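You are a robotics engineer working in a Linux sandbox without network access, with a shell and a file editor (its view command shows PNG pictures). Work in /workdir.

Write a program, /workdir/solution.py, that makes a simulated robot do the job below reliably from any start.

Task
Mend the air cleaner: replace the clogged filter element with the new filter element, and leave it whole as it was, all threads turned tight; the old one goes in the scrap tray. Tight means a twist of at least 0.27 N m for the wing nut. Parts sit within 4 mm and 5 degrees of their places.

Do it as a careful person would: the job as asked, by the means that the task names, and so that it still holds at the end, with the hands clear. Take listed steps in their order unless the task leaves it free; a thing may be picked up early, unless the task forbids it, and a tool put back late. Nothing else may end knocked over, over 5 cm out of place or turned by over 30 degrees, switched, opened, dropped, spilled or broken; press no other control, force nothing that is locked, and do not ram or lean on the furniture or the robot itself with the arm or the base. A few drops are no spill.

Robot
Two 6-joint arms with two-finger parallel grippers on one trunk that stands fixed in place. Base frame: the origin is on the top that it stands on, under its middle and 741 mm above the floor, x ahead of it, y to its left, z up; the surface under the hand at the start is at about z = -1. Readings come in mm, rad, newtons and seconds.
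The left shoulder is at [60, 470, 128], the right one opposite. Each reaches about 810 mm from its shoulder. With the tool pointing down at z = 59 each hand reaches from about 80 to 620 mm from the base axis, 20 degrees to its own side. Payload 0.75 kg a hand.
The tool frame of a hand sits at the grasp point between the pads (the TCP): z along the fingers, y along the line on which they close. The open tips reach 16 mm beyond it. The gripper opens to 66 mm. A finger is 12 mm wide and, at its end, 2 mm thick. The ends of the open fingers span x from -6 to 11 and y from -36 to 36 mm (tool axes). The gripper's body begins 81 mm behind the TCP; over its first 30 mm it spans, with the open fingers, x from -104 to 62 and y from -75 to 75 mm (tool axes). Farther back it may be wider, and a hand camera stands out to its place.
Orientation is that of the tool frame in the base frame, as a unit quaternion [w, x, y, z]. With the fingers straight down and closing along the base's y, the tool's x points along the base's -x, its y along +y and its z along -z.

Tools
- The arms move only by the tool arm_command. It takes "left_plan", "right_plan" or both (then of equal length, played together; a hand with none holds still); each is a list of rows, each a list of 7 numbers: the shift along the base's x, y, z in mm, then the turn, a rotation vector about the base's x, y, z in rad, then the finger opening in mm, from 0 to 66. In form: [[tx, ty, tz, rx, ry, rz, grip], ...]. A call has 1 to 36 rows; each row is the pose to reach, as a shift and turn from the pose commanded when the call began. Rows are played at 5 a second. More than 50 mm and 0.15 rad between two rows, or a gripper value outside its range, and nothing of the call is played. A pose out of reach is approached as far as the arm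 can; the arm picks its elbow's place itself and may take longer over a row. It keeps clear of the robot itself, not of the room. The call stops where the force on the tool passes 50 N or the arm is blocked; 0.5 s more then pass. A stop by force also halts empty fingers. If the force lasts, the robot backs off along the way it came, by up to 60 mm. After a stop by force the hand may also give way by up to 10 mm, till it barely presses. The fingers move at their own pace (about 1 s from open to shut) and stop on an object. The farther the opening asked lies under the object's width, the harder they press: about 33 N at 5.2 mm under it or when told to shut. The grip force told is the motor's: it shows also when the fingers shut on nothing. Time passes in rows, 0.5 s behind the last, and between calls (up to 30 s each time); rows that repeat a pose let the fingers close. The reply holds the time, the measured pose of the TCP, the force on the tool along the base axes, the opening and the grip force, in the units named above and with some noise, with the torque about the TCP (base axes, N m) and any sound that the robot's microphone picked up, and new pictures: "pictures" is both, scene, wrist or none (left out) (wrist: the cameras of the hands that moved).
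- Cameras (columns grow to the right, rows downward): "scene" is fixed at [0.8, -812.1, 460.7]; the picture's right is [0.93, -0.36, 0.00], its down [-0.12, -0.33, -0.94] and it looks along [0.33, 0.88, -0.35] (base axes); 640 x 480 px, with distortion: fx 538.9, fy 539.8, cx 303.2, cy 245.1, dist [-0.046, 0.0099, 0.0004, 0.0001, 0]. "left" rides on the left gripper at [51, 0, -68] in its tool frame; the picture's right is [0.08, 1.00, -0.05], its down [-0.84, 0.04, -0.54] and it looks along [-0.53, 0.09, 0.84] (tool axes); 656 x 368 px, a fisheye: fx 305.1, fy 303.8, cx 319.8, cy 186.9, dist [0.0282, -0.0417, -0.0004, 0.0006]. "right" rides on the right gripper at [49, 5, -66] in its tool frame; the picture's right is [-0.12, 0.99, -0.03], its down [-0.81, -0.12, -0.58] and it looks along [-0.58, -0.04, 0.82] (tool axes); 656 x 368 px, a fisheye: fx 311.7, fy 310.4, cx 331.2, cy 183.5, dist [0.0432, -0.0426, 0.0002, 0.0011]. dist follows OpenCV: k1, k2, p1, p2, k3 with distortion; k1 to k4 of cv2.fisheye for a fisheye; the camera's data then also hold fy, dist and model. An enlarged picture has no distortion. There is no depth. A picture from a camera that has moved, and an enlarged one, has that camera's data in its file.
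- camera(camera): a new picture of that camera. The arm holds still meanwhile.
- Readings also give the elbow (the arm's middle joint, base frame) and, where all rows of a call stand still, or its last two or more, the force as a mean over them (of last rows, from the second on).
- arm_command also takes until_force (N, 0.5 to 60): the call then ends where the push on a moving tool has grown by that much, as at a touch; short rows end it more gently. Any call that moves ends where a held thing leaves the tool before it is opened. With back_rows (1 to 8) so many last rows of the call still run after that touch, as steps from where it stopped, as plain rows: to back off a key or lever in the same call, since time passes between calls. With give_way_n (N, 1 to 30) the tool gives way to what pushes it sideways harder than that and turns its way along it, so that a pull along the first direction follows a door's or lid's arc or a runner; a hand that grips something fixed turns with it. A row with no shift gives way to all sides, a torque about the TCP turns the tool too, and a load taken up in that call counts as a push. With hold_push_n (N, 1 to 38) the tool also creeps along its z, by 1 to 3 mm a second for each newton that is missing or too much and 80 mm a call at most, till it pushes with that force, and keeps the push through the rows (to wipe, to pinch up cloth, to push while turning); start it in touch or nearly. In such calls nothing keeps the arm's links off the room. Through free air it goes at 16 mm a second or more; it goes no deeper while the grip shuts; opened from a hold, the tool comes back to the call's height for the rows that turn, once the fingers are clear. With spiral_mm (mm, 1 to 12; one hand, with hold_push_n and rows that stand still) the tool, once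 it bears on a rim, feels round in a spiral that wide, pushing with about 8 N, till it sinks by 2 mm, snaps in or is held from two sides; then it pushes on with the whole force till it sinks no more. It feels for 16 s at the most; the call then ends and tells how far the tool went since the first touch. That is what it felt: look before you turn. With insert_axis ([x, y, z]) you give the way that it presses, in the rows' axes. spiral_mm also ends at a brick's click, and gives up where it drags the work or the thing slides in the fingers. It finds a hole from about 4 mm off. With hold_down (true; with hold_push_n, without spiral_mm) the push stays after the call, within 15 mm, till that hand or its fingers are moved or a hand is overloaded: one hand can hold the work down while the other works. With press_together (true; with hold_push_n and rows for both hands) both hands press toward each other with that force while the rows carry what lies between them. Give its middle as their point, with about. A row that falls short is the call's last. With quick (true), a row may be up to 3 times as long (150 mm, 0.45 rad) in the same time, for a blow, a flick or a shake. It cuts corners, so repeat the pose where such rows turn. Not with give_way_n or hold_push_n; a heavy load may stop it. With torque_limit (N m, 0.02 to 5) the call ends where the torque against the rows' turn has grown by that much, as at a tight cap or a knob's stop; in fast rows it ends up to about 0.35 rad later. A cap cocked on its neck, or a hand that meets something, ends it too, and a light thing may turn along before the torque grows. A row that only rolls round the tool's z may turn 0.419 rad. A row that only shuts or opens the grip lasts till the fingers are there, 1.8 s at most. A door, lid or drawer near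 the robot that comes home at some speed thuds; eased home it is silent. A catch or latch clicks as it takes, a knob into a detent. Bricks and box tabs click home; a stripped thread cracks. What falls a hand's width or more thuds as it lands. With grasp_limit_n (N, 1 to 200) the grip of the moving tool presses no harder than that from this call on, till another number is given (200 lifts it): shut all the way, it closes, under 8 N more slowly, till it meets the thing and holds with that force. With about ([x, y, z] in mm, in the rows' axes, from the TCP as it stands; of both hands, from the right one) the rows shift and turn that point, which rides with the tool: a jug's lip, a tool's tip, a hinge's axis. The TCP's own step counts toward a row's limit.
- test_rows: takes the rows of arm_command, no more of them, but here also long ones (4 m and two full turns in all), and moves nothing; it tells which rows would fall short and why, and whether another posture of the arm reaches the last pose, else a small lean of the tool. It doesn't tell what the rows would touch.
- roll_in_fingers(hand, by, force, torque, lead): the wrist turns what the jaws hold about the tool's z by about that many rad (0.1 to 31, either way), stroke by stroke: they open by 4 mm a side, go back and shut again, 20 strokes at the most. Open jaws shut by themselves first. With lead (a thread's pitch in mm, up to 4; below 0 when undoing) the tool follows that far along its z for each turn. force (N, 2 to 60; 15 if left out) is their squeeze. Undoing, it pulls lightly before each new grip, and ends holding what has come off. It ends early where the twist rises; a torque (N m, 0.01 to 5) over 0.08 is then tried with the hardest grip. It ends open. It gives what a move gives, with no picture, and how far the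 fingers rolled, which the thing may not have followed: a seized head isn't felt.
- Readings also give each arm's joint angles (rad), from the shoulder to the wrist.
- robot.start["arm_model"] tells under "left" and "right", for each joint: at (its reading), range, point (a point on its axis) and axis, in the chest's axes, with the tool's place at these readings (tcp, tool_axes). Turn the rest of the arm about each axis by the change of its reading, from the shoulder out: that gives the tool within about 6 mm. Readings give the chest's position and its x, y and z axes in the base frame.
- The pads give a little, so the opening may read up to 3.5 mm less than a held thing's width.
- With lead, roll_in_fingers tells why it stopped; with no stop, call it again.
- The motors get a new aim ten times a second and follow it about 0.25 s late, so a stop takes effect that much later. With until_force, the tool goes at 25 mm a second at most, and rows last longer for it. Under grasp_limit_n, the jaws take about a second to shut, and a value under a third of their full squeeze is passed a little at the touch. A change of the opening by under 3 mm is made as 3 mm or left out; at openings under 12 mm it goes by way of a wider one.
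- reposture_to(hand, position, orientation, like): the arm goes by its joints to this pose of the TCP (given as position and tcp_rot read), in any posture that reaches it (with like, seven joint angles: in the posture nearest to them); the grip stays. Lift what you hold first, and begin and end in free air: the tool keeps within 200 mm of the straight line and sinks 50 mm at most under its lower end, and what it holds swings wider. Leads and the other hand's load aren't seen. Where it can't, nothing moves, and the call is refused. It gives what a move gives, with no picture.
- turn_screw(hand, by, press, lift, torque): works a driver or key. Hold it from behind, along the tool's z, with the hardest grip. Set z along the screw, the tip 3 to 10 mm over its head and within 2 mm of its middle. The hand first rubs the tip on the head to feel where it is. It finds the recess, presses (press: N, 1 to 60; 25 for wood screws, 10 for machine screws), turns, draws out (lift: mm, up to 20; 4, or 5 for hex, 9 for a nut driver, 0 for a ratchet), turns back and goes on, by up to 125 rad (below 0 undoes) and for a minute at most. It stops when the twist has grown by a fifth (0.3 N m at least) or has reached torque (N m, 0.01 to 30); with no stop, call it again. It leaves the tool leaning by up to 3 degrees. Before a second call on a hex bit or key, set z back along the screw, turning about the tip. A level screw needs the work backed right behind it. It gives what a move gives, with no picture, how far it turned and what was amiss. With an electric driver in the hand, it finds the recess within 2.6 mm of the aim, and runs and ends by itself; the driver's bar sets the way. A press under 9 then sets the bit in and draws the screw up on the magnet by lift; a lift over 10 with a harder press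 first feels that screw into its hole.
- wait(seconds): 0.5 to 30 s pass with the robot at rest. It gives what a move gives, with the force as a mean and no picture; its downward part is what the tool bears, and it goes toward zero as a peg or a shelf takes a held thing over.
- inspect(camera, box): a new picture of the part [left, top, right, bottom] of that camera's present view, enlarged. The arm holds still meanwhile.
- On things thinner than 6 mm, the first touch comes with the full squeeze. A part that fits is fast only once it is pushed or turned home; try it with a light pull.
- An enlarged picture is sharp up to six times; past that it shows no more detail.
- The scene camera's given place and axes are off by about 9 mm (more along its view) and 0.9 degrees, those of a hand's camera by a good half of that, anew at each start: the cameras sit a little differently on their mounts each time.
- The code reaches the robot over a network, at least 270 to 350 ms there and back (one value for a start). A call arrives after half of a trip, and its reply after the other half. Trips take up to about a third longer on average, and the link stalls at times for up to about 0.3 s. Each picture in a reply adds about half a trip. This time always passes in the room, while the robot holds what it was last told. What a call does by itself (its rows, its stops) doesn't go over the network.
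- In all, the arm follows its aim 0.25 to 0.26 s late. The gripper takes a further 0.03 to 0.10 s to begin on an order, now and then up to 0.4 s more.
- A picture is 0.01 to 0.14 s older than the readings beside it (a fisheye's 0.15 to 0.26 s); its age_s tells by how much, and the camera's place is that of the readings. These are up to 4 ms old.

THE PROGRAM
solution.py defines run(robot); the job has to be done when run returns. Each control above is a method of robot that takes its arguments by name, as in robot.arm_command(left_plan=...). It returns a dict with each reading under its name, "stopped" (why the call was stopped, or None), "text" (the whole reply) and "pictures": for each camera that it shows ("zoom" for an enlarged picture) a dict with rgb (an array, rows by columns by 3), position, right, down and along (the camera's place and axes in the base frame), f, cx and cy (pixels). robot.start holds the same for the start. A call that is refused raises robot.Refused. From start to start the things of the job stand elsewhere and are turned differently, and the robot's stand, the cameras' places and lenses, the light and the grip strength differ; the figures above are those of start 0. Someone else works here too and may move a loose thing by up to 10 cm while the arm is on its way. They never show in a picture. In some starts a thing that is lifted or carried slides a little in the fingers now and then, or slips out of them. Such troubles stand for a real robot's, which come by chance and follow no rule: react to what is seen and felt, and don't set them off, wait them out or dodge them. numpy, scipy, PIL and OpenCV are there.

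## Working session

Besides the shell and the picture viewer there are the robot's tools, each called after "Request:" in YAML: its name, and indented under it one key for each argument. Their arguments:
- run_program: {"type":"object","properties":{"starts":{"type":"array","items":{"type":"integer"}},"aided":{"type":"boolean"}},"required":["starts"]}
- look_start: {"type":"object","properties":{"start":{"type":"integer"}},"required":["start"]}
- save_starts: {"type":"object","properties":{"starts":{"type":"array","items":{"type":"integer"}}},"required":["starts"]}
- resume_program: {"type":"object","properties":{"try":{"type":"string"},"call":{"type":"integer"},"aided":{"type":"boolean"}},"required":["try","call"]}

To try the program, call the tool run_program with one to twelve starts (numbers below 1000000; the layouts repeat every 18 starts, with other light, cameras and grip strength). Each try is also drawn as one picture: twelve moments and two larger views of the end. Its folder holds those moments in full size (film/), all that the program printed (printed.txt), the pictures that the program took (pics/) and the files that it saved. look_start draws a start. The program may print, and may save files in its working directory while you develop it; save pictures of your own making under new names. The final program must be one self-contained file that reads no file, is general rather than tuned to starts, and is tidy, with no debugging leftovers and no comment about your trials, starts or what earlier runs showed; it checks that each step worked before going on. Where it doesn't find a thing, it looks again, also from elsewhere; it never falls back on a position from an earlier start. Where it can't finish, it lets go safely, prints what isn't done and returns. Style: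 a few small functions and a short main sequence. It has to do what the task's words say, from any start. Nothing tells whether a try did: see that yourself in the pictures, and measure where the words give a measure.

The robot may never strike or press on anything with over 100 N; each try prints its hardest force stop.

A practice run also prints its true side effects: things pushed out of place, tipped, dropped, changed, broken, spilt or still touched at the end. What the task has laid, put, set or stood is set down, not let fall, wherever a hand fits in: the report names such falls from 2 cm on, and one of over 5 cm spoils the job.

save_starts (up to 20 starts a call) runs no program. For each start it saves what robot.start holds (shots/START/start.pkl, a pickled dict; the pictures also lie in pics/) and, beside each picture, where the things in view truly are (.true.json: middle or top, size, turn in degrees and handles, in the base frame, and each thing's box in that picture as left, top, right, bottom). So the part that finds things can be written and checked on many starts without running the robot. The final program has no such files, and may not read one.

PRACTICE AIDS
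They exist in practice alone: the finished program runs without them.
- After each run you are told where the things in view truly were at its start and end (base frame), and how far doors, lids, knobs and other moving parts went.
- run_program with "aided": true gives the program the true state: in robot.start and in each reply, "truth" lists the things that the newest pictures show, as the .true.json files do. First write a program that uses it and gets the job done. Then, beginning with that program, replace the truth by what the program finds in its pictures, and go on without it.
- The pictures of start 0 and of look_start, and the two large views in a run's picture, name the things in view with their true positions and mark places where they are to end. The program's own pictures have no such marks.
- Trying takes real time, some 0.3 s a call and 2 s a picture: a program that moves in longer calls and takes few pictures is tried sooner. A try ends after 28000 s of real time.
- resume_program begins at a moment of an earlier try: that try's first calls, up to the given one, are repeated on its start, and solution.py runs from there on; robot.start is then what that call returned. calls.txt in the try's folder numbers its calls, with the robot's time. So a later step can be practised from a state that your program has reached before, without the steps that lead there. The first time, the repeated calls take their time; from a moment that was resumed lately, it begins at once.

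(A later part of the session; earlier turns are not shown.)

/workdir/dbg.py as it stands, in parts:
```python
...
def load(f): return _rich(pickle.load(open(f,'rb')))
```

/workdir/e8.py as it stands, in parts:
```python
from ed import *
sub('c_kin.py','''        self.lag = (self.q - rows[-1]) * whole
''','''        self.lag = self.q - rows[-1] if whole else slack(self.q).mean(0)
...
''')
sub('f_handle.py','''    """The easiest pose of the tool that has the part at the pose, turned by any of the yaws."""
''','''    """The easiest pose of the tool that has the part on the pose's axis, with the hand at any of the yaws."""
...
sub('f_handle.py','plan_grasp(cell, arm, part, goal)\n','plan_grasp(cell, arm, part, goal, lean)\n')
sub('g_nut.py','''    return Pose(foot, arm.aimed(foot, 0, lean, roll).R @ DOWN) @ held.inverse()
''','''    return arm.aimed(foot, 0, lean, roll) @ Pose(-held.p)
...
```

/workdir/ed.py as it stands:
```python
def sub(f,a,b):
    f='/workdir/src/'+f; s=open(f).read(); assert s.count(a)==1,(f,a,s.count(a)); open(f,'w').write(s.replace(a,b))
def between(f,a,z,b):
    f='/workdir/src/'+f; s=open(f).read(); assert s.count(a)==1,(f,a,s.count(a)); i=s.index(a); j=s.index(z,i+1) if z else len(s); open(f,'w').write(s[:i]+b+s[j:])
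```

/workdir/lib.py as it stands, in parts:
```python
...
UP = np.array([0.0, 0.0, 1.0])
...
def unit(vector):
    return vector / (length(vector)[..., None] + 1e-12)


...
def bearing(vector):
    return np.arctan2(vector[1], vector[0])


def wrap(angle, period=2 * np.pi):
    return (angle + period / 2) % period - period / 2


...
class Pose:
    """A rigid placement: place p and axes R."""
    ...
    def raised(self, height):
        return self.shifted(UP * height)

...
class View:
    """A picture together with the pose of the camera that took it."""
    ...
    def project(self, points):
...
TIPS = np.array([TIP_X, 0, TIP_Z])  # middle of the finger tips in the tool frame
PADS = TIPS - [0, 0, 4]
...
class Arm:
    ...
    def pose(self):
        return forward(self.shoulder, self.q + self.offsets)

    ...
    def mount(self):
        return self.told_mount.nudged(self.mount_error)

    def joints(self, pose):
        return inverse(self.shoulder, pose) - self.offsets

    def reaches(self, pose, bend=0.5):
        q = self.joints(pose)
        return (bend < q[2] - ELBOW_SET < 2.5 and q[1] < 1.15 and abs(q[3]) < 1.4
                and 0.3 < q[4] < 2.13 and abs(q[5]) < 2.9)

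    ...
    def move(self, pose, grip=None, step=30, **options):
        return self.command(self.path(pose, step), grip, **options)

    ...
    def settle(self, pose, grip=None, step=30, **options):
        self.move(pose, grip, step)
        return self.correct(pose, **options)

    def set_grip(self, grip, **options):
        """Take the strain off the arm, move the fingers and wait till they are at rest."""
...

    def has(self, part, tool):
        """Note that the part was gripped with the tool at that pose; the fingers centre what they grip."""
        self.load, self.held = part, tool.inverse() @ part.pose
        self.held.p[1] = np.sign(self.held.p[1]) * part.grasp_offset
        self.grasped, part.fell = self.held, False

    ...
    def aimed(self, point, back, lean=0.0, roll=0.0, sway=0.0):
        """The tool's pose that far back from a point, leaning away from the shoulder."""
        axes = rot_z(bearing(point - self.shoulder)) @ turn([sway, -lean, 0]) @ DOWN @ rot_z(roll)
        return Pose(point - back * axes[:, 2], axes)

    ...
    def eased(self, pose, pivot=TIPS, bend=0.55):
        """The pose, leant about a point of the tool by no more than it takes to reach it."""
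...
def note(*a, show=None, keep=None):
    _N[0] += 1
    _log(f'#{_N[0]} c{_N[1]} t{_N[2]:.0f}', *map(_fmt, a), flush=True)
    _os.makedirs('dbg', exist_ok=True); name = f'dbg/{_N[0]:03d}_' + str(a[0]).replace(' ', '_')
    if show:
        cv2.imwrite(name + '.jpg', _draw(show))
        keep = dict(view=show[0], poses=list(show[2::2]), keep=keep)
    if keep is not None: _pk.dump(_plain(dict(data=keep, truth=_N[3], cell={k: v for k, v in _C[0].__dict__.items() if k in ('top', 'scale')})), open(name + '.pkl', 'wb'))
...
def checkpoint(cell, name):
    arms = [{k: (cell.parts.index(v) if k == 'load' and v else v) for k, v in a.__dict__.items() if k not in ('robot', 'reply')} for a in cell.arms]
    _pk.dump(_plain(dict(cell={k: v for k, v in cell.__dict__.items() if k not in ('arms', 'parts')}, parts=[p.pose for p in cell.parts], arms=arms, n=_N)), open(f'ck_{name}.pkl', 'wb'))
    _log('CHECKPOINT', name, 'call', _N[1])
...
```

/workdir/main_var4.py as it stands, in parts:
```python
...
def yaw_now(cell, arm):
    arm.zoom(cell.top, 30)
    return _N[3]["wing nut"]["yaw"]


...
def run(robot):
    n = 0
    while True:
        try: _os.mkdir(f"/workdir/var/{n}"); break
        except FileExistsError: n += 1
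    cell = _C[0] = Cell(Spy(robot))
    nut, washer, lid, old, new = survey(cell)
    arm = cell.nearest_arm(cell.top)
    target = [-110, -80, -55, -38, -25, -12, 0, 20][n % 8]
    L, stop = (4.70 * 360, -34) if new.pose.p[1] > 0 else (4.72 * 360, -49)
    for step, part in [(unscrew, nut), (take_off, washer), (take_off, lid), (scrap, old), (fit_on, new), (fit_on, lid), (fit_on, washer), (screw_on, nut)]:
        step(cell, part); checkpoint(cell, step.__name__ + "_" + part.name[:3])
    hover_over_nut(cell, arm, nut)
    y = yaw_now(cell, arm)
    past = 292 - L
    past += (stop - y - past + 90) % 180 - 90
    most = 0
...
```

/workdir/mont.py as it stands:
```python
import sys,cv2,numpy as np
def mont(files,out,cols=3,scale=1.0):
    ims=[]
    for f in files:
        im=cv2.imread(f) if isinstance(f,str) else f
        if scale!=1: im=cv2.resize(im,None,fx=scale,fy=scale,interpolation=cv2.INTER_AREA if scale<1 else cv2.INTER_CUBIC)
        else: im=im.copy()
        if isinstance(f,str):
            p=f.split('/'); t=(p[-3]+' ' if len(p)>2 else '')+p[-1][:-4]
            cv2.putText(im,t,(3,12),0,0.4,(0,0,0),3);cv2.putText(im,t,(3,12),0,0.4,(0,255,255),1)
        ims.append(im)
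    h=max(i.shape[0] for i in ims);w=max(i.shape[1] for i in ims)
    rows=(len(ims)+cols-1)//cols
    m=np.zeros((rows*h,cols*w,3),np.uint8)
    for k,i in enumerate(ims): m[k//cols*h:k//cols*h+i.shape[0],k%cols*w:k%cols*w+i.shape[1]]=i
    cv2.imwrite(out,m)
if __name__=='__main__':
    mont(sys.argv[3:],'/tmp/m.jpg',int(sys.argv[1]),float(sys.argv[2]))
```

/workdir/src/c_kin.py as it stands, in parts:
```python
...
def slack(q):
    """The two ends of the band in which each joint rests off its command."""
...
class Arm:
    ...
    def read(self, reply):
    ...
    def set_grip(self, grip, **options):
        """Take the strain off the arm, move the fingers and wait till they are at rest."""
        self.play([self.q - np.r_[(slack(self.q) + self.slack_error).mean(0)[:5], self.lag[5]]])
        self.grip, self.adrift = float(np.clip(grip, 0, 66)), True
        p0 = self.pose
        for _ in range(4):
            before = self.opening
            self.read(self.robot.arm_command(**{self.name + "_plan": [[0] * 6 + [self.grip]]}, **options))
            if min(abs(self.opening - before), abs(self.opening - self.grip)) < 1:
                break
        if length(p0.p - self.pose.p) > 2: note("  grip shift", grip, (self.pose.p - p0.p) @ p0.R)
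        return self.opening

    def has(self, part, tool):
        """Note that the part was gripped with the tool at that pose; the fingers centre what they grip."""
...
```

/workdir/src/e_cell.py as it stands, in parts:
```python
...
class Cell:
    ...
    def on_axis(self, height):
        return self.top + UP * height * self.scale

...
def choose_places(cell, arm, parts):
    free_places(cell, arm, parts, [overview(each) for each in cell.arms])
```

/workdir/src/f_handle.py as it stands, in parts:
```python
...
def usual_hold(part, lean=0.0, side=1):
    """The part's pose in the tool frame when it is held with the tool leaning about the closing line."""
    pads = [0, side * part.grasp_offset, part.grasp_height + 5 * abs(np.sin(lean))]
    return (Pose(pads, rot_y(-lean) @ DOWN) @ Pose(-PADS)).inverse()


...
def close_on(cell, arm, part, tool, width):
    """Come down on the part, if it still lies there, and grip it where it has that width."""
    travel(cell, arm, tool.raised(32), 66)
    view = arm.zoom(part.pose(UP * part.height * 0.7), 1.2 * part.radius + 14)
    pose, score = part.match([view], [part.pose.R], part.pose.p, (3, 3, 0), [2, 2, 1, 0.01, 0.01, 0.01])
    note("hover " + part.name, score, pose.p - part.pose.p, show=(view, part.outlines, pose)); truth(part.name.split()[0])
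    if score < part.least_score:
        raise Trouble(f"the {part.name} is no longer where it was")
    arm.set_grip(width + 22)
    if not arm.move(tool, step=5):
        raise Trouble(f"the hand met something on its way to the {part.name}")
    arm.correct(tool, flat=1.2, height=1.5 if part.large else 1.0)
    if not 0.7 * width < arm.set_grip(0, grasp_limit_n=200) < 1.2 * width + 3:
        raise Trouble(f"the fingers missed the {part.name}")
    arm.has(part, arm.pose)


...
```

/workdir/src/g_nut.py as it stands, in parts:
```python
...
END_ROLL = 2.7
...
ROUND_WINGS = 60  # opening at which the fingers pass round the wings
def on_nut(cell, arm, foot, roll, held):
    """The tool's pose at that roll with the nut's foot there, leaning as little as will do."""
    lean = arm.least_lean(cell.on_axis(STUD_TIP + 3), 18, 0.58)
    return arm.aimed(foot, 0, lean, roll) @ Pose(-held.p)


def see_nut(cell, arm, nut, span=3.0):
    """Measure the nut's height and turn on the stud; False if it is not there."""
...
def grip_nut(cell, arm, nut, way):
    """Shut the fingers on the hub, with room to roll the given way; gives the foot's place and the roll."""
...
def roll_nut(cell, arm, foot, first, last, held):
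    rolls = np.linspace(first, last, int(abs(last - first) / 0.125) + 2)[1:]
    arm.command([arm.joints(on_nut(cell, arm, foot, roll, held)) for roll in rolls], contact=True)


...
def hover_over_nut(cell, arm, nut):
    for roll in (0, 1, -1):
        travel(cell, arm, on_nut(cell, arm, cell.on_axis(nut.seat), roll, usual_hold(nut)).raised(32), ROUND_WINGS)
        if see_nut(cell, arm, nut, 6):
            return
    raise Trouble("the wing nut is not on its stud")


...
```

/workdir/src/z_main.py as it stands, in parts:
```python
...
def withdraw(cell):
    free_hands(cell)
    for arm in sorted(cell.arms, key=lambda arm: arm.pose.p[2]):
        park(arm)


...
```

```bash
cd /workdir && cat ed.py && cat > e10.py <<'E'
from ed import *
sub('c_kin','''    def has(self, part, tool):''','''    def shut_on(self, width):
        """Close the fingers gently, and squeeze only if what they meet has about that width."""
        if not 0.7 * width < self.set_grip(0, grasp_limit_n=7) < 1.2 * width + 4:
            return False
        return self.set_grip(0, grasp_limit_n=200) > 0.7 * width

    def has(self, part, tool):''')
E
grep -n "def choose_places" -A32 src/e_cell.py; grep -n "def make_parts" -A25 src/*.py | cut -d- -f3- | cut -c1-170; grep -n "width" src/d_find.py
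```

```text
def sub(f,a,b):
    f='/workdir/src/'+f; s=open(f).read(); assert s.count(a)==1,(f,a,s.count(a)); open(f,'w').write(s.replace(a,b))
def between(f,a,z,b):
    f='/workdir/src/'+f; s=open(f).read(); assert s.count(a)==1,(f,a,s.count(a)); i=s.index(a); j=s.index(z,i+1) if z else len(s); open(f,'w').write(s[:i]+b+s[j:])
190:def choose_places(cell, arm, parts):
191-    free_places(cell, arm, parts, [overview(each) for each in cell.arms])
src/d_find.py:110:def make_parts(scale):
    def element(name, feature, edge):
        outlines = [circles([(54.3, 35.5), (-39.6, 35.5)], edge, scale, False)]
        return Part(name, scale, (-53.5, -45.3), (54.3, 35.5), (47, 24, 14), outlines, feature,
                    [(43, 35.5), (51, 35.5)], [(20, 35.5), (61, 35.5), (70, 35.5)])

    washer = Part("sealing washer", scale, (0, STUD_TIP), (12, 8), (0, 5.2, 23),
                  [circles(WASHER, "red", scale, count=48), circles([(-2.9, 8)], None, scale, False, 24)],
                  "red", [(6, 8), (10, 8)], [(17, 4), (21, 4)], 4, [(1.57, 12)])
    lid = Part("lid", scale, (-24, STUD_TIP - 6), (61, 24), (0, 16.5, 40),
               [circles([(61, 0), (59.1, 8.8)], "blue", scale),
                circles([(18.5, 24.2), (-2.9, 24.2)], None, scale, False, 24)],
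               "blue", [(26, 11), (42, 10), (56, 9)], [(68, 4), (78, 4)])
    return Nut(scale), washer, lid, element("clogged element", "grime", None), element("new element", "red", "red")


def tray_in(views, height):
    """The middle of the tray's rim if the views show it whole, else None."""
    x, y = np.mgrid[-100:700:3, -750:750:3]
    places = np.dstack([x, y, np.full(x.shape, height)])
    count, blobs = cv2.connectedComponents((evidence(views, "red", 0.15, places) > 0.1).astype(np.uint8))
    for blob in range(1, count):
        points = places[blobs == blob][:, :2]
        middle, sides, _ = cv2.minAreaRect(points.astype(np.float32))
        if 155 < min(sides) and max(sides) < min(220, min(sides) + 18) and 9 * len(points) > 0.4 * np.prod(sides):
            return np.r_[middle, height]
24:        self.grasp_offset, self.grasp_height, self.width = scale * np.array(grasp)
```

```bash
cd /workdir && cp -r src src_v34 && cat > e10.py <<'E'
from ed import *
sub('c_kin.py','''    def has(self, part, tool):''','''    def shut_on(self, width):
        """Close the fingers gently, then squeeze; False as soon as what they meet has not about that width."""
        return all(0.7 * width < self.set_grip(0, grasp_limit_n=force) < 1.2 * width + 4 for force in (7, 200))

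    def has(self, part, tool):''')
sub('f_handle.py','''    if not 0.7 * width < arm.set_grip(0, grasp_limit_n=200) < 1.2 * width + 3:''','''    if not arm.shut_on(width):''')
sub('g_nut.py','''    arm.set_grip(0, grasp_limit_n=200)''','''    arm.shut_on(nut.width)''')
sub('c_kin.py','''        return self.opening

''','''        if options.get('grasp_limit_n') == 7: note("  gentle", self.opening, _)
        return self.opening

''')
E
python3 e10.py && python3 - <<'E'
s=open('/workdir/main_var4.py').read()
a=s.index("    target = ")
s=s[:a]+'''    tag = ["table", "swap", "roll", "table", "table", "roll"][n % 6]
    print("variant", tag)
    middle = {"table": [(take_off, old), (fit_on, new)], "swap": [(take_off, old), (scrap, new), (fit_on, old)], "roll": [(scrap, old), (fit_on, new)]}[tag]
    if tag != "roll": choose_places(cell, arm, [lid, old, nut, washer])
    for step, part in [(unscrew, nut), (take_off, washer), (take_off, lid)] + middle + [(fit_on, lid), (fit_on, washer), (screw_on, nut)]:
        step(cell, part); checkpoint(cell, step.__name__ + "_" + part.name[:3])
    L, stop = (4.70 * 360, -34) if cell.tray[1] < 0 else (4.72 * 360, -49)
    hover_over_nut(cell, arm, nut)
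    y = yaw_now(cell, arm)
    past = 292 - L
    past += (stop - y - past + 90) % 180 - 90
    most, target = 0, -100 if tag == "roll" else 45
    while past < target - 2 and most < 0.9:
        foot, roll = grip_nut(cell, arm, nut, 1)
        out = []
        while roll < END_ROLL and past < target - 2 and 9 < arm.opening < 22 and most < 0.9:
            goal = min(END_ROLL, roll + max(0.06, np.radians(min(target, -40) - past - 10)))
            roll_nut(cell, arm, foot, roll, goal, usual_hold(nut)); roll = goal
            now = yaw_now(cell, arm); past += (y - now + 60) % 360 - 60; y = now
            most = max(most, -arm.twist); out.append(f"{-100 * arm.twist:.0f}@{past:.0f}")
        note("STROKE", *out)
        arm.set_grip(ROUND_WINGS)
        if not see_nut(cell, arm, nut): hover_over_nut(cell, arm, nut)
    if tag == "roll":
        checkpoint(cell, "near")
        foot, roll = grip_nut(cell, arm, nut, 1)
        r = arm.robot.roll_in_fingers(hand=arm.name, by=2.8, force=40, torque=0.45, lead=1.0)
        arm.read(r); arm.adrift = True; arm.lag = slack(arm.q).mean(0)
        note("ROLLED", repr(r["text"]), "turned", (y - yaw_now(cell, arm)) % 360, "from", past)
        arm.grip = arm.opening
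        arm.set_grip(ROUND_WINGS)
    print("past the old seat", round(past), "twist", round(most, 2))
    withdraw(cell)
'''
open('/workdir/main_var5.py','w').write(s)
E
cp main_var5.py src/z_main.py && ./build.sh && cp main_full.py src/z_main.py && rm -rf var && mkdir var && sed -n '/^def free_places/,/^def choose_places/p' src/e_cell.py
```

```text
def free_places(cell, arm, parts, views):
    """For each of the parts, a place on the bare table with room for it and for the hand."""
    x, y = np.mgrid[-100:700:4, -750:750:4]
    places = np.dstack([x, y, np.full(x.shape, cell.table)])
    taken = np.all([evidence([view], "edges", 0.14, places) >= 0 for view in views], 0)

    def clearance(discs):
        return np.min([flat_distance(places, middle) - radius for middle, radius in discs], 0)

    bases = [(each.shoulder, 100) for each in cell.arms]
    room = clearance([(cell.tray, 125), (cell.top, 100)] + [(middle, 125) for middle, _ in bases]
                     + [(p.pose.p, p.radius) for p in cell.parts if p not in parts])
    from_clutter = distance_to(taken & (room > 45), 4)
    headroom = np.minimum(from_clutter, clearance([(0 * UP, 60)] + bases))
    if cell.open_table is None:
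        cell.clutter = KDTree(places[from_clutter == 0][:, :2])
        _, areas = cv2.connectedComponents(np.uint8(headroom > 20))
        cell.open_table = places[areas == areas.flat[flat_distance(places, cell.top).argmin()]]
    headroom = np.minimum(headroom, clearance([(cell.top, 80)]))
    room = np.minimum(room, distance_to(taken, 4) + 10)
    for part in parts:
        reach = (530 if part.large else 480) - flat_distance(places, arm.shoulder)
        spare = np.min([headroom - 110, room - max(part.radius + 30, 55), reach], 0)
        merit = np.minimum(spare, 10) - 0.02 * flat_distance(places, cell.top) - 0.04 * np.maximum(x, 200)
        merit += 0.06 * np.minimum(flat_distance(places, arm.shoulder), 290)
        part.aside = places.reshape(-1, 3)[merit.argmax()]
        note("free", part.name, part.aside, spare.ravel()[merit.argmax()])
        room = np.minimum(room, flat_distance(places, part.aside) - part.radius)
    note("places", keep=dict(views=views, tall=np.uint8(headroom > 110), chosen=[p.aside for p in parts]))


def choose_places(cell, arm, parts):
```

Request:
run_program:
  starts: [0,13,18,31,36,49]
  aided: true

```text
start 0: the program ran to its end; ended at 1305 s after 766 calls; force stops 0; side effects: none; picture: runs/035_start0/film.png
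truly, at the start (base frame, mm): new filter element middle [195.0, -300.0, 18.0], turned 165.0 degrees; air cleaner lid middle [359.0, -46.0, 116.0], turned -101.0 degrees; sealing washer middle [359.0, -46.0, 133.0], turned -101.0 degrees; wing nut middle [359.0, -46.0, 146.0], turned -101.0 degrees; clogged filter element middle [359.0, -46.0, 91.0], turned -101.0 degrees; scrap top [385.0, 304.0, 3.0], turned -114.0 degrees; scrap tray middle [385.0, 304.0, 16.0], turned -114.0 degrees; air cleaner leaflet middle [596.0, -249.0, 133.0], turned -103.0 degrees
truly, at the end (base frame, mm): new filter element middle [359.0, -44.0, 91.0], turned -172.0 degrees; air cleaner lid middle [359.0, -46.0, 116.0], turned -103.0 degrees; sealing washer middle [360.0, -46.0, 133.0], turned -98.0 degrees; wing nut middle [359.0, -46.0, 146.0], turned -95.0 degrees; clogged filter element middle [178.0, 44.0, 18.0], turned -128.0 degrees; scrap top [385.0, 304.0, 3.0], turned -114.0 degrees; scrap tray middle [385.0, 304.0, 16.0], turned -114.0 degrees
variant table
past the old seat 45 twist 0.69

start 13: the program ran to its end; ended at 1273 s after 735 calls; force stops 0; side effects: none; picture: runs/035_start13/film.png
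truly, at the start (base frame, mm): new filter element middle [291.0, 294.0, 13.0], turned -26.0 degrees; air cleaner lid middle [271.0, -44.0, 123.0], turned -101.0 degrees; sealing washer middle [271.0, -44.0, 142.0], turned -101.0 degrees; wing nut middle [271.0, -44.0, 158.0], turned -101.0 degrees; clogged filter element middle [271.0, -44.0, 94.0], turned -101.0 degrees; scrap top [155.0, -241.0, -6.0], turned -94.0 degrees; scrap tray middle [155.0, -241.0, 6.0], turned -94.0 degrees; air cleaner leaflet middle [500.0, -346.0, 129.0], turned -100.0 degrees
truly, at the end (base frame, mm): new filter element middle [271.0, -46.0, 94.0], turned -77.0 degrees; air cleaner lid middle [272.0, -44.0, 123.0], turned -102.0 degrees; sealing washer middle [271.0, -44.0, 142.0], turned 80.0 degrees; wing nut middle [271.0, -44.0, 158.0], turned -77.0 degrees; clogged filter element middle [483.0, -718.0, 13.0], turned -109.0 degrees; scrap top [155.0, -241.0, -6.0], turned -94.0 degrees; scrap tray middle [155.0, -241.0, 6.0], turned -94.0 degrees; air cleaner leaflet middle [514.0, -359.0, 129.0], turned -96.0 degrees
variant table
past the old seat 43 twist 0.37

start 18: the program ran to its end; ended at 1441 s after 794 calls; force stops 0; side effects: none; picture: runs/035_start18/film.png
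truly, at the start (base frame, mm): new filter element middle [195.0, -300.0, 18.0], turned 165.0 degrees; air cleaner lid middle [359.0, -46.0, 116.0], turned -101.0 degrees; sealing washer middle [359.0, -46.0, 133.0], turned -101.0 degrees; wing nut middle [359.0, -46.0, 146.0], turned -101.0 degrees; clogged filter element middle [359.0, -46.0, 91.0], turned -101.0 degrees; scrap top [385.0, 304.0, 3.0], turned -114.0 degrees; scrap tray middle [385.0, 304.0, 16.0], turned -114.0 degrees; air cleaner leaflet middle [596.0, -249.0, 133.0], turned -103.0 degrees
truly, at the end (base frame, mm): new filter element middle [358.0, -45.0, 91.0], turned -172.0 degrees; air cleaner lid middle [360.0, -46.0, 116.0], turned -94.0 degrees; sealing washer middle [359.0, -46.0, 133.0], turned -158.0 degrees; wing nut middle [359.0, -46.0, 146.0], turned -92.0 degrees; clogged filter element middle [356.0, -248.0, 18.0], turned -99.0 degrees; scrap top [385.0, 304.0, 3.0], turned -114.0 degrees; scrap tray middle [385.0, 304.0, 16.0], turned -114.0 degrees
variant table
past the old seat 43 twist 0.5

start 31: the program ran to its end; ended at 1269 s after 680 calls; force stops 0; side effects: none; picture: runs/035_start31/film.png
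truly, at the start (base frame, mm): new filter element middle [291.0, 293.0, 13.0], turned -26.0 degrees; air cleaner lid middle [271.0, -45.0, 123.0], turned -101.0 degrees; sealing washer middle [271.0, -45.0, 142.0], turned -101.0 degrees; wing nut middle [271.0, -45.0, 158.0], turned -101.0 degrees; clogged filter element middle [271.0, -45.0, 94.0], turned -101.0 degrees; scrap top [155.0, -241.0, -6.0], turned -94.0 degrees; scrap tray middle [155.0, -241.0, 6.0], turned -94.0 degrees; air cleaner leaflet middle [500.0, -346.0, 129.0], turned -100.0 degrees
truly, at the end (base frame, mm): new filter element middle [270.0, -46.0, 94.0], turned -87.0 degrees; air cleaner lid middle [271.0, -44.0, 123.0], turned -100.0 degrees; sealing washer middle [271.0, -44.0, 142.0], turned -100.0 degrees; wing nut middle [271.0, -45.0, 158.0], turned -73.0 degrees; clogged filter element middle [159.0, -241.0, 16.0], turned -100.0 degrees; scrap top [155.0, -241.0, -6.0], turned -94.0 degrees; scrap tray middle [155.0, -241.0, 6.0], turned -94.0 degrees; air cleaner leaflet middle [500.0, -346.0, 129.0], turned -100.0 degrees
variant roll
past the old seat -100 twist 0.1

start 36: the program ran to its end; ended at 1200 s after 599 calls; force stops 0; side effects: none; picture: runs/035_start36/film.png
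truly, at the start (base frame, mm): new filter element middle [195.0, -300.0, 18.0], turned 165.0 degrees; air cleaner lid middle [359.0, -46.0, 116.0], turned -101.0 degrees; sealing washer middle [359.0, -46.0, 133.0], turned -101.0 degrees; wing nut middle [359.0, -46.0, 146.0], turned -101.0 degrees; clogged filter element middle [359.0, -46.0, 91.0], turned -101.0 degrees; scrap top [385.0, 304.0, 3.0], turned -114.0 degrees; scrap tray middle [385.0, 304.0, 16.0], turned -114.0 degrees; air cleaner leaflet middle [596.0, -249.0, 133.0], turned -103.0 degrees
truly, at the end (base frame, mm): new filter element middle [195.0, -300.0, 18.0], turned 165.0 degrees; air cleaner lid middle [162.0, -108.0, 12.0], turned -54.0 degrees; sealing washer middle [101.0, -218.0, 3.0], turned -144.0 degrees; wing nut middle [334.0, -372.0, 9.0], turned 71.0 degrees; clogged filter element middle [350.0, -245.0, 18.0], turned -100.0 degrees; scrap top [385.0, 304.0, 3.0], turned -114.0 degrees; scrap tray middle [385.0, 304.0, 16.0], turned -114.0 degrees
variant swap
FAILED Trouble('the new element was not found')

start 49: the program ran to its end; ended at 1237 s after 659 calls; force stops 0; side effects: none; picture: runs/035_start49/film.png
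truly, at the start (base frame, mm): new filter element middle [291.0, 293.0, 13.0], turned -26.0 degrees; air cleaner lid middle [271.0, -45.0, 123.0], turned -101.0 degrees; sealing washer middle [271.0, -45.0, 142.0], turned -101.0 degrees; wing nut middle [271.0, -45.0, 158.0], turned -101.0 degrees; clogged filter element middle [271.0, -45.0, 94.0], turned -101.0 degrees; scrap top [155.0, -241.0, -6.0], turned -94.0 degrees; air cleaner leaflet middle [500.0, -346.0, 129.0], turned -100.0 degrees; scrap tray middle [155.0, -241.0, 6.0], turned -94.0 degrees
truly, at the end (base frame, mm): new filter element middle [271.0, -46.0, 94.0], turned -117.0 degrees; air cleaner lid middle [270.0, -44.0, 123.0], turned -100.0 degrees; sealing washer middle [271.0, -44.0, 142.0], turned -100.0 degrees; wing nut middle [271.0, -45.0, 158.0], turned -82.0 degrees; clogged filter element middle [161.0, -241.0, 16.0], turned -95.0 degrees; scrap top [155.0, -241.0, -6.0], turned -94.0 degrees; scrap tray middle [155.0, -241.0, 6.0], turned -94.0 degrees; air cleaner leaflet middle [500.0, -346.0, 129.0], turned -100.0 degrees
variant roll
past the old seat -102 twist 0.08
```

```bash
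cd /workdir && for d in runs/035_*; do echo "$d $(head -1 $d/printed.txt)"; grep -E "STROKE" $d/log.txt | tail -2 | cut -d' ' -f4- | cut -c1-330; grep ROLLED $d/log.txt | cut -c1-1100;  grep TROUBLE $d/log.txt | cut -c1-120; grep gentle $d/log.txt | awk '{printf "%s/%s ",$5,$6}'; echo; done; grep -E "measured new|search" runs/035_start36/log.txt | head -12 | cut -c1-150
```

```text
runs/035_start0 variant table
STROKE 8@-50 8@-47 4@-43 6@-40 4@-36 7@-33 9@-30 11@-26 6@-23 5@-19 10@-16 12@-13 11@-10 13@-6 14@-4 20@-1 8@3 12@6 25@7 16@9 25@11 5@14 19@15 23@17 21@17 6@18 18@19 16@19 11@19 5@18
STROKE 21@18 24@18 21@18 15@19 17@19 15@19 12@19 21@19 34@19 52@20 49@23 51@26 58@27 62@31 66@34 69@37 64@41 49@45
12.7/1 12.5/1 12.7/1 12.5/1 12.7/1 24.3/1 12.5/1 12.7/1 12.5/1 12.5/1 25.0/1 42.7/1 14.8/1 14.8/1 42.6/1 25.0/1 12.7/1 12.5/1 12.5/1 12.7/1 12.7/1 12.5/1 24.3/1 12.5/1 24.5/1 24.5/1 12.5/1 12.7/1 12.7/1 
runs/035_start13 variant table
STROKE 7@-51 5@-47 6@-44 6@-40 7@-37 9@-34 9@-30 5@-27 5@-23 5@-20 8@-17 5@-13 10@-10 18@-7 15@-4 24@-1 26@2 16@5 19@9 37@9 26@12 22@15 9@20 30@20 31@21 28@22 23@22 21@22 21@22 15@22 7@22 25@23 24@24
STROKE 19@26 21@29 25@31 33@31 25@32 26@32 25@33 24@33 18@34 17@35 16@35 18@35 30@36 36@39 35@43
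14.4/1 14.4/1 14.1/1 14.4/1 14.4/1 14.4/1 14.4/1 14.4/1 14.4/1 14.4/1 28.5/1 48.8/1 17.0/1 17.8/1 48.8/1 28.5/1 14.1/1 14.4/1 14.4/1 14.4/1 14.4/1 14.4/1 14.4/1 14.4/1 14.4/1 14.4/1 
runs/035_start18 variant table
STROKE 6@-51 8@-47 3@-44 5@-41 12@-37 7@-34 9@-31 9@-27 7@-23 13@-20 6@-17 13@-14 6@-10 5@-7 16@-4 22@-1 23@1 27@3 26@5 8@9 32@9 30@9 25@9 22@10 4@11 15@12 16@12 16@15 19@15 40@17 36@17
STROKE 27@18 28@18 33@18 26@21 28@24 10@28 18@31 20@34 21@36 23@36 25@36 17@36 14@37 19@37 37@37 50@39 32@43
#80 c227 t484 TROUBLE the fingers missed the sealing washer
#109 c358 t707 TROUBLE the new element is no longer where it was
12.5/1 12.5/1 12.5/1 12.5/1 12.5/1 12.5/1 12.5/1 12.5/1 12.5/1 38.5/1 24.9/1 43.1/1 14.7/1 15.0/1 43.1/1 24.9/1 12.5/1 12.5/1 24.4/1 24.4/1 12.5/1 12.5/1 24.2/1 12.5/1 12.5/1 12.8/1 12.5/1 12.5/1 12.5/1 
runs/035_start31 variant roll
STROKE 5@-123
STROKE 7@-109 9@-106 8@-103 10@-100
#184 c672 t1255 ROLLED 'time: 1254.6\nleft_position: [204.4, 405.1, 332.0]\nleft_tcp_rot: [0.11, 0.217, 0.97, -0.016]\nleft_wrist_force: [1.9, -2.8, -3.8]\nleft_mean force: [1.51, -2.26, -3.78]\nleft_moment: [-0.06, -0.21, 0.05]\nleft_opening: 33.1\nleft_gripper_force: 0.0\nleft_joint angles: [0.447, -0.723, 0.0, 1.829, -0.021, 1.813, 0.0]\nleft_elbow: [-78.9, 536.9, 392.0]\nright_position: [271.9, -47.7, 163.8]\nright_tcp_rot: [0.015, 0.702, 0.712, -0.007]\nright_wrist_force: [7.2, 14.0, 5.2]\nright_mean force: [7.55, 14.66, 4.88]\nright_moment: [-0.29, 0.06, 0.02]\nright_opening: 22.7\nright_gripper_force: 0.1\nright_joint angles: [1.115, 0.422, 0.0, 1.194, -0.023, 1.548, 2.672]\nright_elbow: [137.9, -311.0, 377.0]\nchest position: [-0.0, -0.2, 127.8]\nchest axes: [[1.0, 0.0, 0.0], [0.0, 1.0, 0.0], [0.0, 0.0, 1.0]]\nfingers rolled: 2.793\nstrokes: 2' turned 139.0 from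 -100.0
14.4/1 14.0/1 14.4/1 14.4/1 14.0/1 14.0/1 14.0/1 14.0/1 14.4/1 14.4/1 27.7/1 47.5/1 17.6/1 18.0/1 47.5/1 27.7/1 14.4/1 14.4/1 14.4/1 14.4/1 14.4/1 14.4/1 14.0/1 14.4/1 14.4/1 14.0/1 
runs/035_start36 variant swap
#74 c217 t434 TROUBLE the fingers missed the sealing washer
12.6/1 12.6/1 12.6/1 12.6/1 12.6/1 12.6/1 12.2/1 12.6/1 12.6/1 38.5/1 25.2/1 43.2/1 15.1/1 
runs/035_start49 variant roll
STROKE 5@-123
STROKE 7@-109 7@-106 5@-102
#178 c651 t1223 ROLLED 'time: 1222.8\nleft_position: [202.7, 406.5, 331.3]\nleft_tcp_rot: [0.114, 0.221, 0.969, -0.015]\nleft_wrist_force: [0.0, -2.3, -7.0]\nleft_mean force: [0.25, -2.12, -6.21]\nleft_moment: [0.0, -0.18, 0.03]\nleft_opening: 33.3\nleft_gripper_force: 0.3\nleft_joint angles: [0.447, -0.733, 0.0, 1.838, -0.023, 1.812, -0.009]\nleft_elbow: [-81.2, 537.8, 390.9]\nright_position: [272.3, -49.0, 164.6]\nright_tcp_rot: [0.013, 0.693, 0.721, -0.011]\nright_wrist_force: [3.6, 6.6, 2.2]\nright_mean force: [4.91, 8.38, 3.13]\nright_moment: [-0.24, 0.08, 0.06]\nright_opening: 23.0\nright_gripper_force: 0.0\nright_joint angles: [1.112, 0.422, 0.0, 1.19, -0.017, 1.557, 2.641]\nright_elbow: [138.9, -311.0, 377.0]\nchest position: [-0.0, -0.1, 128.1]\nchest axes: [[1.0, 0.0, 0.0], [0.0, 1.0, 0.0], [0.0, 0.0, 1.0]]\nfingers rolled: 2.793\nstrokes: 2' turned 150.0 from -102.0
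14.3/1 14.3/1 14.3/1 14.3/1 14.3/1 14.3/1 14.3/1 14.3/1 14.3/1 14.3/1 27.7/1 47.6/1 18.2/1 18.2/1 47.6/1 27.7/1 14.3/1 14.3/1 14.3/1 14.3/1 14.3/1 14.3/1 14.3/1 14.3/1 14.3/1 14.3/1 
#23 c57 t92 measured new element 0.95 [ 190.8  -300.53   -0.69] [-1.2  -4.53  0.67] 0.52
#102 c346 t633 search [ 192.   -302.     -1.36]
#106 c350 t640 search [  92.   -190.     -1.36]
#110 c354 t647 search [ 256.   -166.     -1.36]
#114 c358 t655 search [ 328.   -366.     -1.36]
#118 c362 t663 search [ 248.   -498.     -1.36]
#122 c366 t672 search [ 392.   -230.     -1.36]
#126 c370 t681 search [156.   -54.    -1.36]
#130 c374 t691 search [ 400.   -498.     -1.36]
#134 c378 t701 search [380.   -78.    81.08]
#138 c383 t714 search [280.    34.    -1.36]
#142 c388 t725 search [ 320.   -630.     -1.36]
```

```bash
cd /workdir && cat > e11.py <<'E'
from ed import *
between('g_nut.py','''    tool = on_nut(cell, arm, foot, roll, usual_hold(nut))
    if arm.pose''','def roll_nut','''    tool = on_nut(cell, arm, foot, roll, usual_hold(nut))
    if arm.pose.p[2] > tool.p[2] + 15:
        arm.move(arm.eased(tool.raised(25)), ROUND_WINGS)
    for rise in (0, 1.2, 2.4):
        arm.settle(tool.raised(rise), ROUND_WINGS, step=6, point=PADS, flat=1.3, height=1.6)
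        if arm.shut_on(nut.width) or arm.opening < nut.width:
            break
        arm.set_grip(ROUND_WINGS)
    note("gripped", arm.opening, roll, rise, arm.pose(TIPS)[2] - cell.on_axis(8)[2])
    return foot + UP * rise, roll


''')
E
python3 e11.py && grep -n "class Nut" -A14 src/d_find.py | cut -c1-150; grep -n "def make_room_for" -A6 src/e_cell.py; python3 - <<'E'
s=open('/workdir/main_var4.py').read()
a=s.index("    target = ")
s=s[:a]+'''    tag = ["new", "old", "new", "new"][n % 4]
    print("variant", tag)
    middle = {"old": [], "new": [(take_off, washer), (take_off, lid), (scrap, old), (fit_on, new), (fit_on, lid), (fit_on, washer)]}[tag]
    for step, part in [(unscrew, nut)] + middle + [(screw_on, nut)]:
        step(cell, part); checkpoint(cell, step.__name__ + "_" + part.name[:3])
    L, stop = (4.70 * 360, -34) if cell.tray[1] < 0 else (4.72 * 360, -49)
    hover_over_nut(cell, arm, nut)
    other = [a for a in cell.arms if a is not arm][0]
    aim = cell.on_axis(14)
    axes = other.aimed(aim, 0, 0.75).R
    cam = aim - 245 * unit((aim - other.shoulder) * [1, 1, 0])
    tool = Pose(cam - axes @ other.mount.p, axes)
    note("observer", other.joints(tool), other.reaches(tool))
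    other.move(tool.raised(90), 66); other.move(tool, step=10)
    cell.make_room_for = lambda arm: None
    y = yaw_now(cell, arm)
    past = 292 - L
    past += (stop - y - past + 90) % 180 - 90
    shots = []
    for target in (-400, -360, -315, -270, -225, -210, -195, -180, -135, -90, -45, -30, -15, 0, 45, 90, 135, 180):
        tries = 0
        while past < target - 2 and tries < (12 if target == -400 else 4):
            tries += 1
            foot, roll = grip_nut(cell, arm, nut, 1)
            out = []
            while roll < END_ROLL and past < target - 2 and 9 < arm.opening < 22 and -arm.twist < 1.7:
                goal = min(END_ROLL, roll + max(0.05, np.radians(min(target, 0) - past - 3)))
                roll_nut(cell, arm, foot, roll, goal, usual_hold(nut)); roll = goal
                now = yaw_now(cell, arm); past += (y - now + 60) % 360 - 60; y = now
                out.append(f"{-100 * arm.twist:.0f}@{past:.0f}")
            note("STROKE", *out)
            arm.set_grip(ROUND_WINGS)
            if not see_nut(cell, arm, nut): hover_over_nut(cell, arm, nut)
        side = wrap(bearing(cell.top - arm.shoulder) - bearing(cell.top - other.shoulder), np.pi)
        arm.move(arm.pose.raised(32)); arm.move(on_nut(cell, arm, cell.on_axis(nut.seat), side, usual_hold(nut)).raised(32))
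        now = yaw_now(cell, arm); past += (y - now + 60) % 360 - 60; y = now
        if not shots:
            u = View(other.lens, other.pose @ other.mount).project(aim); frame = [int(v) for v in np.r_[u - 40, u + 40]]
        shots.append((past, [robot.inspect(camera=other.name, box=frame)["pictures"]["zoom"] for _ in range(2)]))
        _pk.dump(shots, open("side.pkl", "wb"))
    del cell.make_room_for
    withdraw(cell)
'''
open('/workdir/main_var6.py','w').write(s)
E
cp main_var6.py src/z_main.py && ./build.sh && cp main_full.py src/z_main.py && rm -rf var && mkdir var
```

```text
87:class Nut(Part):
88-    """The wing nut; it mirrors what is near, so it is known by its edges alone."""
89-
90-    reaches, least_score, least_hint = (6, 4, 3, 2), 0.33, 0.5
91-    stances = ([rot_z(yaw) for yaw in np.arange(0, np.pi, 0.12)],)
92-
93-    def __init__(self, scale):
94-        bore = circles([(-2.94, 8.1), (-2.94, 0.6)], None, scale, False, 20)
95-        bore.faces = np.repeat([(UP, UP), (-UP, -UP)], 20, 0)
96-        hub = prism(rings([(6.5, 0.3)], 30), (0, 0, 8.1), scale)
97-        wings = [prism([(end * r, -1.7 * end, z) for r, z in WING], (0, 3.4 * end, 0), scale) for end in (1, -1)]
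98-        super().__init__("wing nut", scale, (8, STUD_TIP), (17, 17.6), (0, 5.1, 12), [bore, hub, *wings],
99-                         "glint", [(3, 6), (6.5, 6)], [(25, 6), (30, 6)], 13.5, [(1.57, 6.3), (2, 9.3), (3.14, 17.6)])
100-
101-    def refine(self, views, rough):
26:    def make_room_for(self, arm):
27-        park(self.arms[arm is self.arms[0]])
28-
29-
30-def own_side(arm):
31-    return np.array([280.0, arm.side * 370, 0])
32-
```

Request:
run_program:
  starts: [13,31,49,0]
  aided: true

```text
start 13: the program ran to its end; ended at 1806 s after 1385 calls; force stops 1, the hardest at 50 N; side effects: none; picture: runs/036_start13/film.png
truly, at the start (base frame, mm): new filter element middle [291.0, 294.0, 13.0], turned -26.0 degrees; air cleaner lid middle [271.0, -44.0, 123.0], turned -101.0 degrees; sealing washer middle [271.0, -44.0, 142.0], turned -101.0 degrees; wing nut middle [271.0, -44.0, 158.0], turned -101.0 degrees; clogged filter element middle [271.0, -44.0, 94.0], turned -101.0 degrees; scrap top [155.0, -241.0, -6.0], turned -94.0 degrees; scrap tray middle [155.0, -241.0, 6.0], turned -94.0 degrees; air cleaner leaflet middle [500.0, -346.0, 129.0], turned -100.0 degrees
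truly, at the end (base frame, mm): new filter element middle [291.0, 294.0, 13.0], turned -26.0 degrees; air cleaner lid middle [271.0, -46.0, 123.0], turned -101.0 degrees; sealing washer middle [271.0, -45.0, 142.0], turned -100.0 degrees; wing nut middle [271.0, -44.0, 158.0], turned -34.0 degrees; clogged filter element middle [271.0, -45.0, 94.0], turned -101.0 degrees; scrap top [155.0, -241.0, -6.0], turned -94.0 degrees; scrap tray middle [155.0, -241.0, 6.0], turned -94.0 degrees; air cleaner leaflet middle [500.0, -346.0, 129.0], turned -100.0 degrees
variant old

start 31: the program ran to its end; ended at 1894 s after 1262 calls; force stops 0; side effects: none; picture: runs/036_start31/film.png
truly, at the start (base frame, mm): new filter element middle [291.0, 293.0, 13.0], turned -26.0 degrees; air cleaner lid middle [271.0, -45.0, 123.0], turned -101.0 degrees; sealing washer middle [271.0, -45.0, 142.0], turned -101.0 degrees; wing nut middle [271.0, -45.0, 158.0], turned -101.0 degrees; clogged filter element middle [271.0, -45.0, 94.0], turned -101.0 degrees; scrap top [155.0, -241.0, -6.0], turned -94.0 degrees; scrap tray middle [155.0, -241.0, 6.0], turned -94.0 degrees; air cleaner leaflet middle [500.0, -346.0, 129.0], turned -100.0 degrees
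truly, at the end (base frame, mm): new filter element middle [270.0, -46.0, 94.0], turned -68.0 degrees; air cleaner lid middle [270.0, -44.0, 123.0], turned -99.0 degrees; sealing washer middle [271.0, -45.0, 142.0], turned -100.0 degrees; wing nut middle [271.0, -45.0, 157.0], turned 144.0 degrees; clogged filter element middle [161.0, -240.0, 16.0], turned -100.0 degrees; scrap top [155.0, -241.0, -6.0], turned -94.0 degrees; scrap tray middle [155.0, -241.0, 6.0], turned -94.0 degrees; air cleaner leaflet middle [500.0, -346.0, 129.0], turned -100.0 degrees
variant new

start 49: the program ran to its end; ended at 2031 s after 1353 calls; force stops 0; side effects: none; picture: runs/036_start49/film.png
truly, at the start (base frame, mm): new filter element middle [291.0, 293.0, 13.0], turned -26.0 degrees; air cleaner lid middle [271.0, -45.0, 123.0], turned -101.0 degrees; sealing washer middle [271.0, -45.0, 142.0], turned -101.0 degrees; wing nut middle [271.0, -45.0, 158.0], turned -101.0 degrees; clogged filter element middle [271.0, -45.0, 94.0], turned -101.0 degrees; scrap top [155.0, -241.0, -6.0], turned -94.0 degrees; air cleaner leaflet middle [500.0, -346.0, 129.0], turned -100.0 degrees; scrap tray middle [155.0, -241.0, 6.0], turned -94.0 degrees
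truly, at the end (base frame, mm): new filter element middle [271.0, -45.0, 94.0], turned -67.0 degrees; air cleaner lid middle [270.0, -44.0, 123.0], turned -99.0 degrees; sealing washer middle [271.0, -44.0, 142.0], turned -101.0 degrees; wing nut middle [271.0, -45.0, 157.0], turned 153.0 degrees; clogged filter element middle [161.0, -241.0, 16.0], turned -101.0 degrees; scrap top [155.0, -241.0, -6.0], turned -94.0 degrees; scrap tray middle [155.0, -241.0, 6.0], turned -94.0 degrees; air cleaner leaflet middle [500.0, -346.0, 129.0], turned -100.0 degrees
variant new

start 0: the program ran to its end; ended at 1964 s after 1395 calls; force stops 0; side effects: none; picture: runs/036_start0/film.png
truly, at the start (base frame, mm): new filter element middle [195.0, -300.0, 18.0], turned 165.0 degrees; air cleaner lid middle [359.0, -46.0, 116.0], turned -101.0 degrees; sealing washer middle [359.0, -46.0, 133.0], turned -101.0 degrees; wing nut middle [359.0, -46.0, 146.0], turned -101.0 degrees; clogged filter element middle [359.0, -46.0, 91.0], turned -101.0 degrees; scrap top [385.0, 304.0, 3.0], turned -114.0 degrees; scrap tray middle [385.0, 304.0, 16.0], turned -114.0 degrees; air cleaner leaflet middle [596.0, -249.0, 133.0], turned -103.0 degrees
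truly, at the end (base frame, mm): new filter element middle [359.0, -44.0, 91.0], turned -170.0 degrees; air cleaner lid middle [360.0, -46.0, 116.0], turned -94.0 degrees; sealing washer middle [359.0, -46.0, 133.0], turned -80.0 degrees; wing nut middle [359.0, -46.0, 146.0], turned 131.0 degrees; clogged filter element middle [393.0, 302.0, 23.0], turned -14.0 degrees; scrap top [385.0, 304.0, 3.0], turned -114.0 degrees; scrap tray middle [385.0, 304.0, 16.0], turned -114.0 degrees
variant new
```

```bash
cd /workdir; python3 - <<'E'
import pickle,cv2,numpy as np
from mont import mont
ims=[]
for r in ('13','31','0'):
    S=pickle.load(open(f'runs/036_start{r}/side.pkl','rb'))
    print(r,[round(p) for p,_ in S],S[0][1][0]['rgb'].shape,S[0][1][0]['f'])
    for i in (1,7,13,17):
        im=S[i][1][0]['rgb'][...,::-1].copy(); cv2.putText(im,f'{r} {S[i][0]:.0f}',(5,30),0,1,(0,255,255),2); ims.append(im)
mont(ims,'/tmp/m.jpg',4,0.5)
E
```

```text
13 [-400, -361, -315, -270, -226, -210, -195, -181, -135, -90, -46, -31, -17, 0, 0, 0, 0, 0] (656, 656, 3) 2443.1
31 [-400, -361, -315, -270, -226, -210, -195, -180, -136, -90, -46, -30, -16, 0, 47, 89, 136, 182] (656, 656, 3) 2443.1
0 [-401, -360, -315, -271, -225, -210, -196, -180, -136, -90, -46, -30, -17, -1, 45, 95, 136, 180] (656, 656, 3) 2283.6
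```

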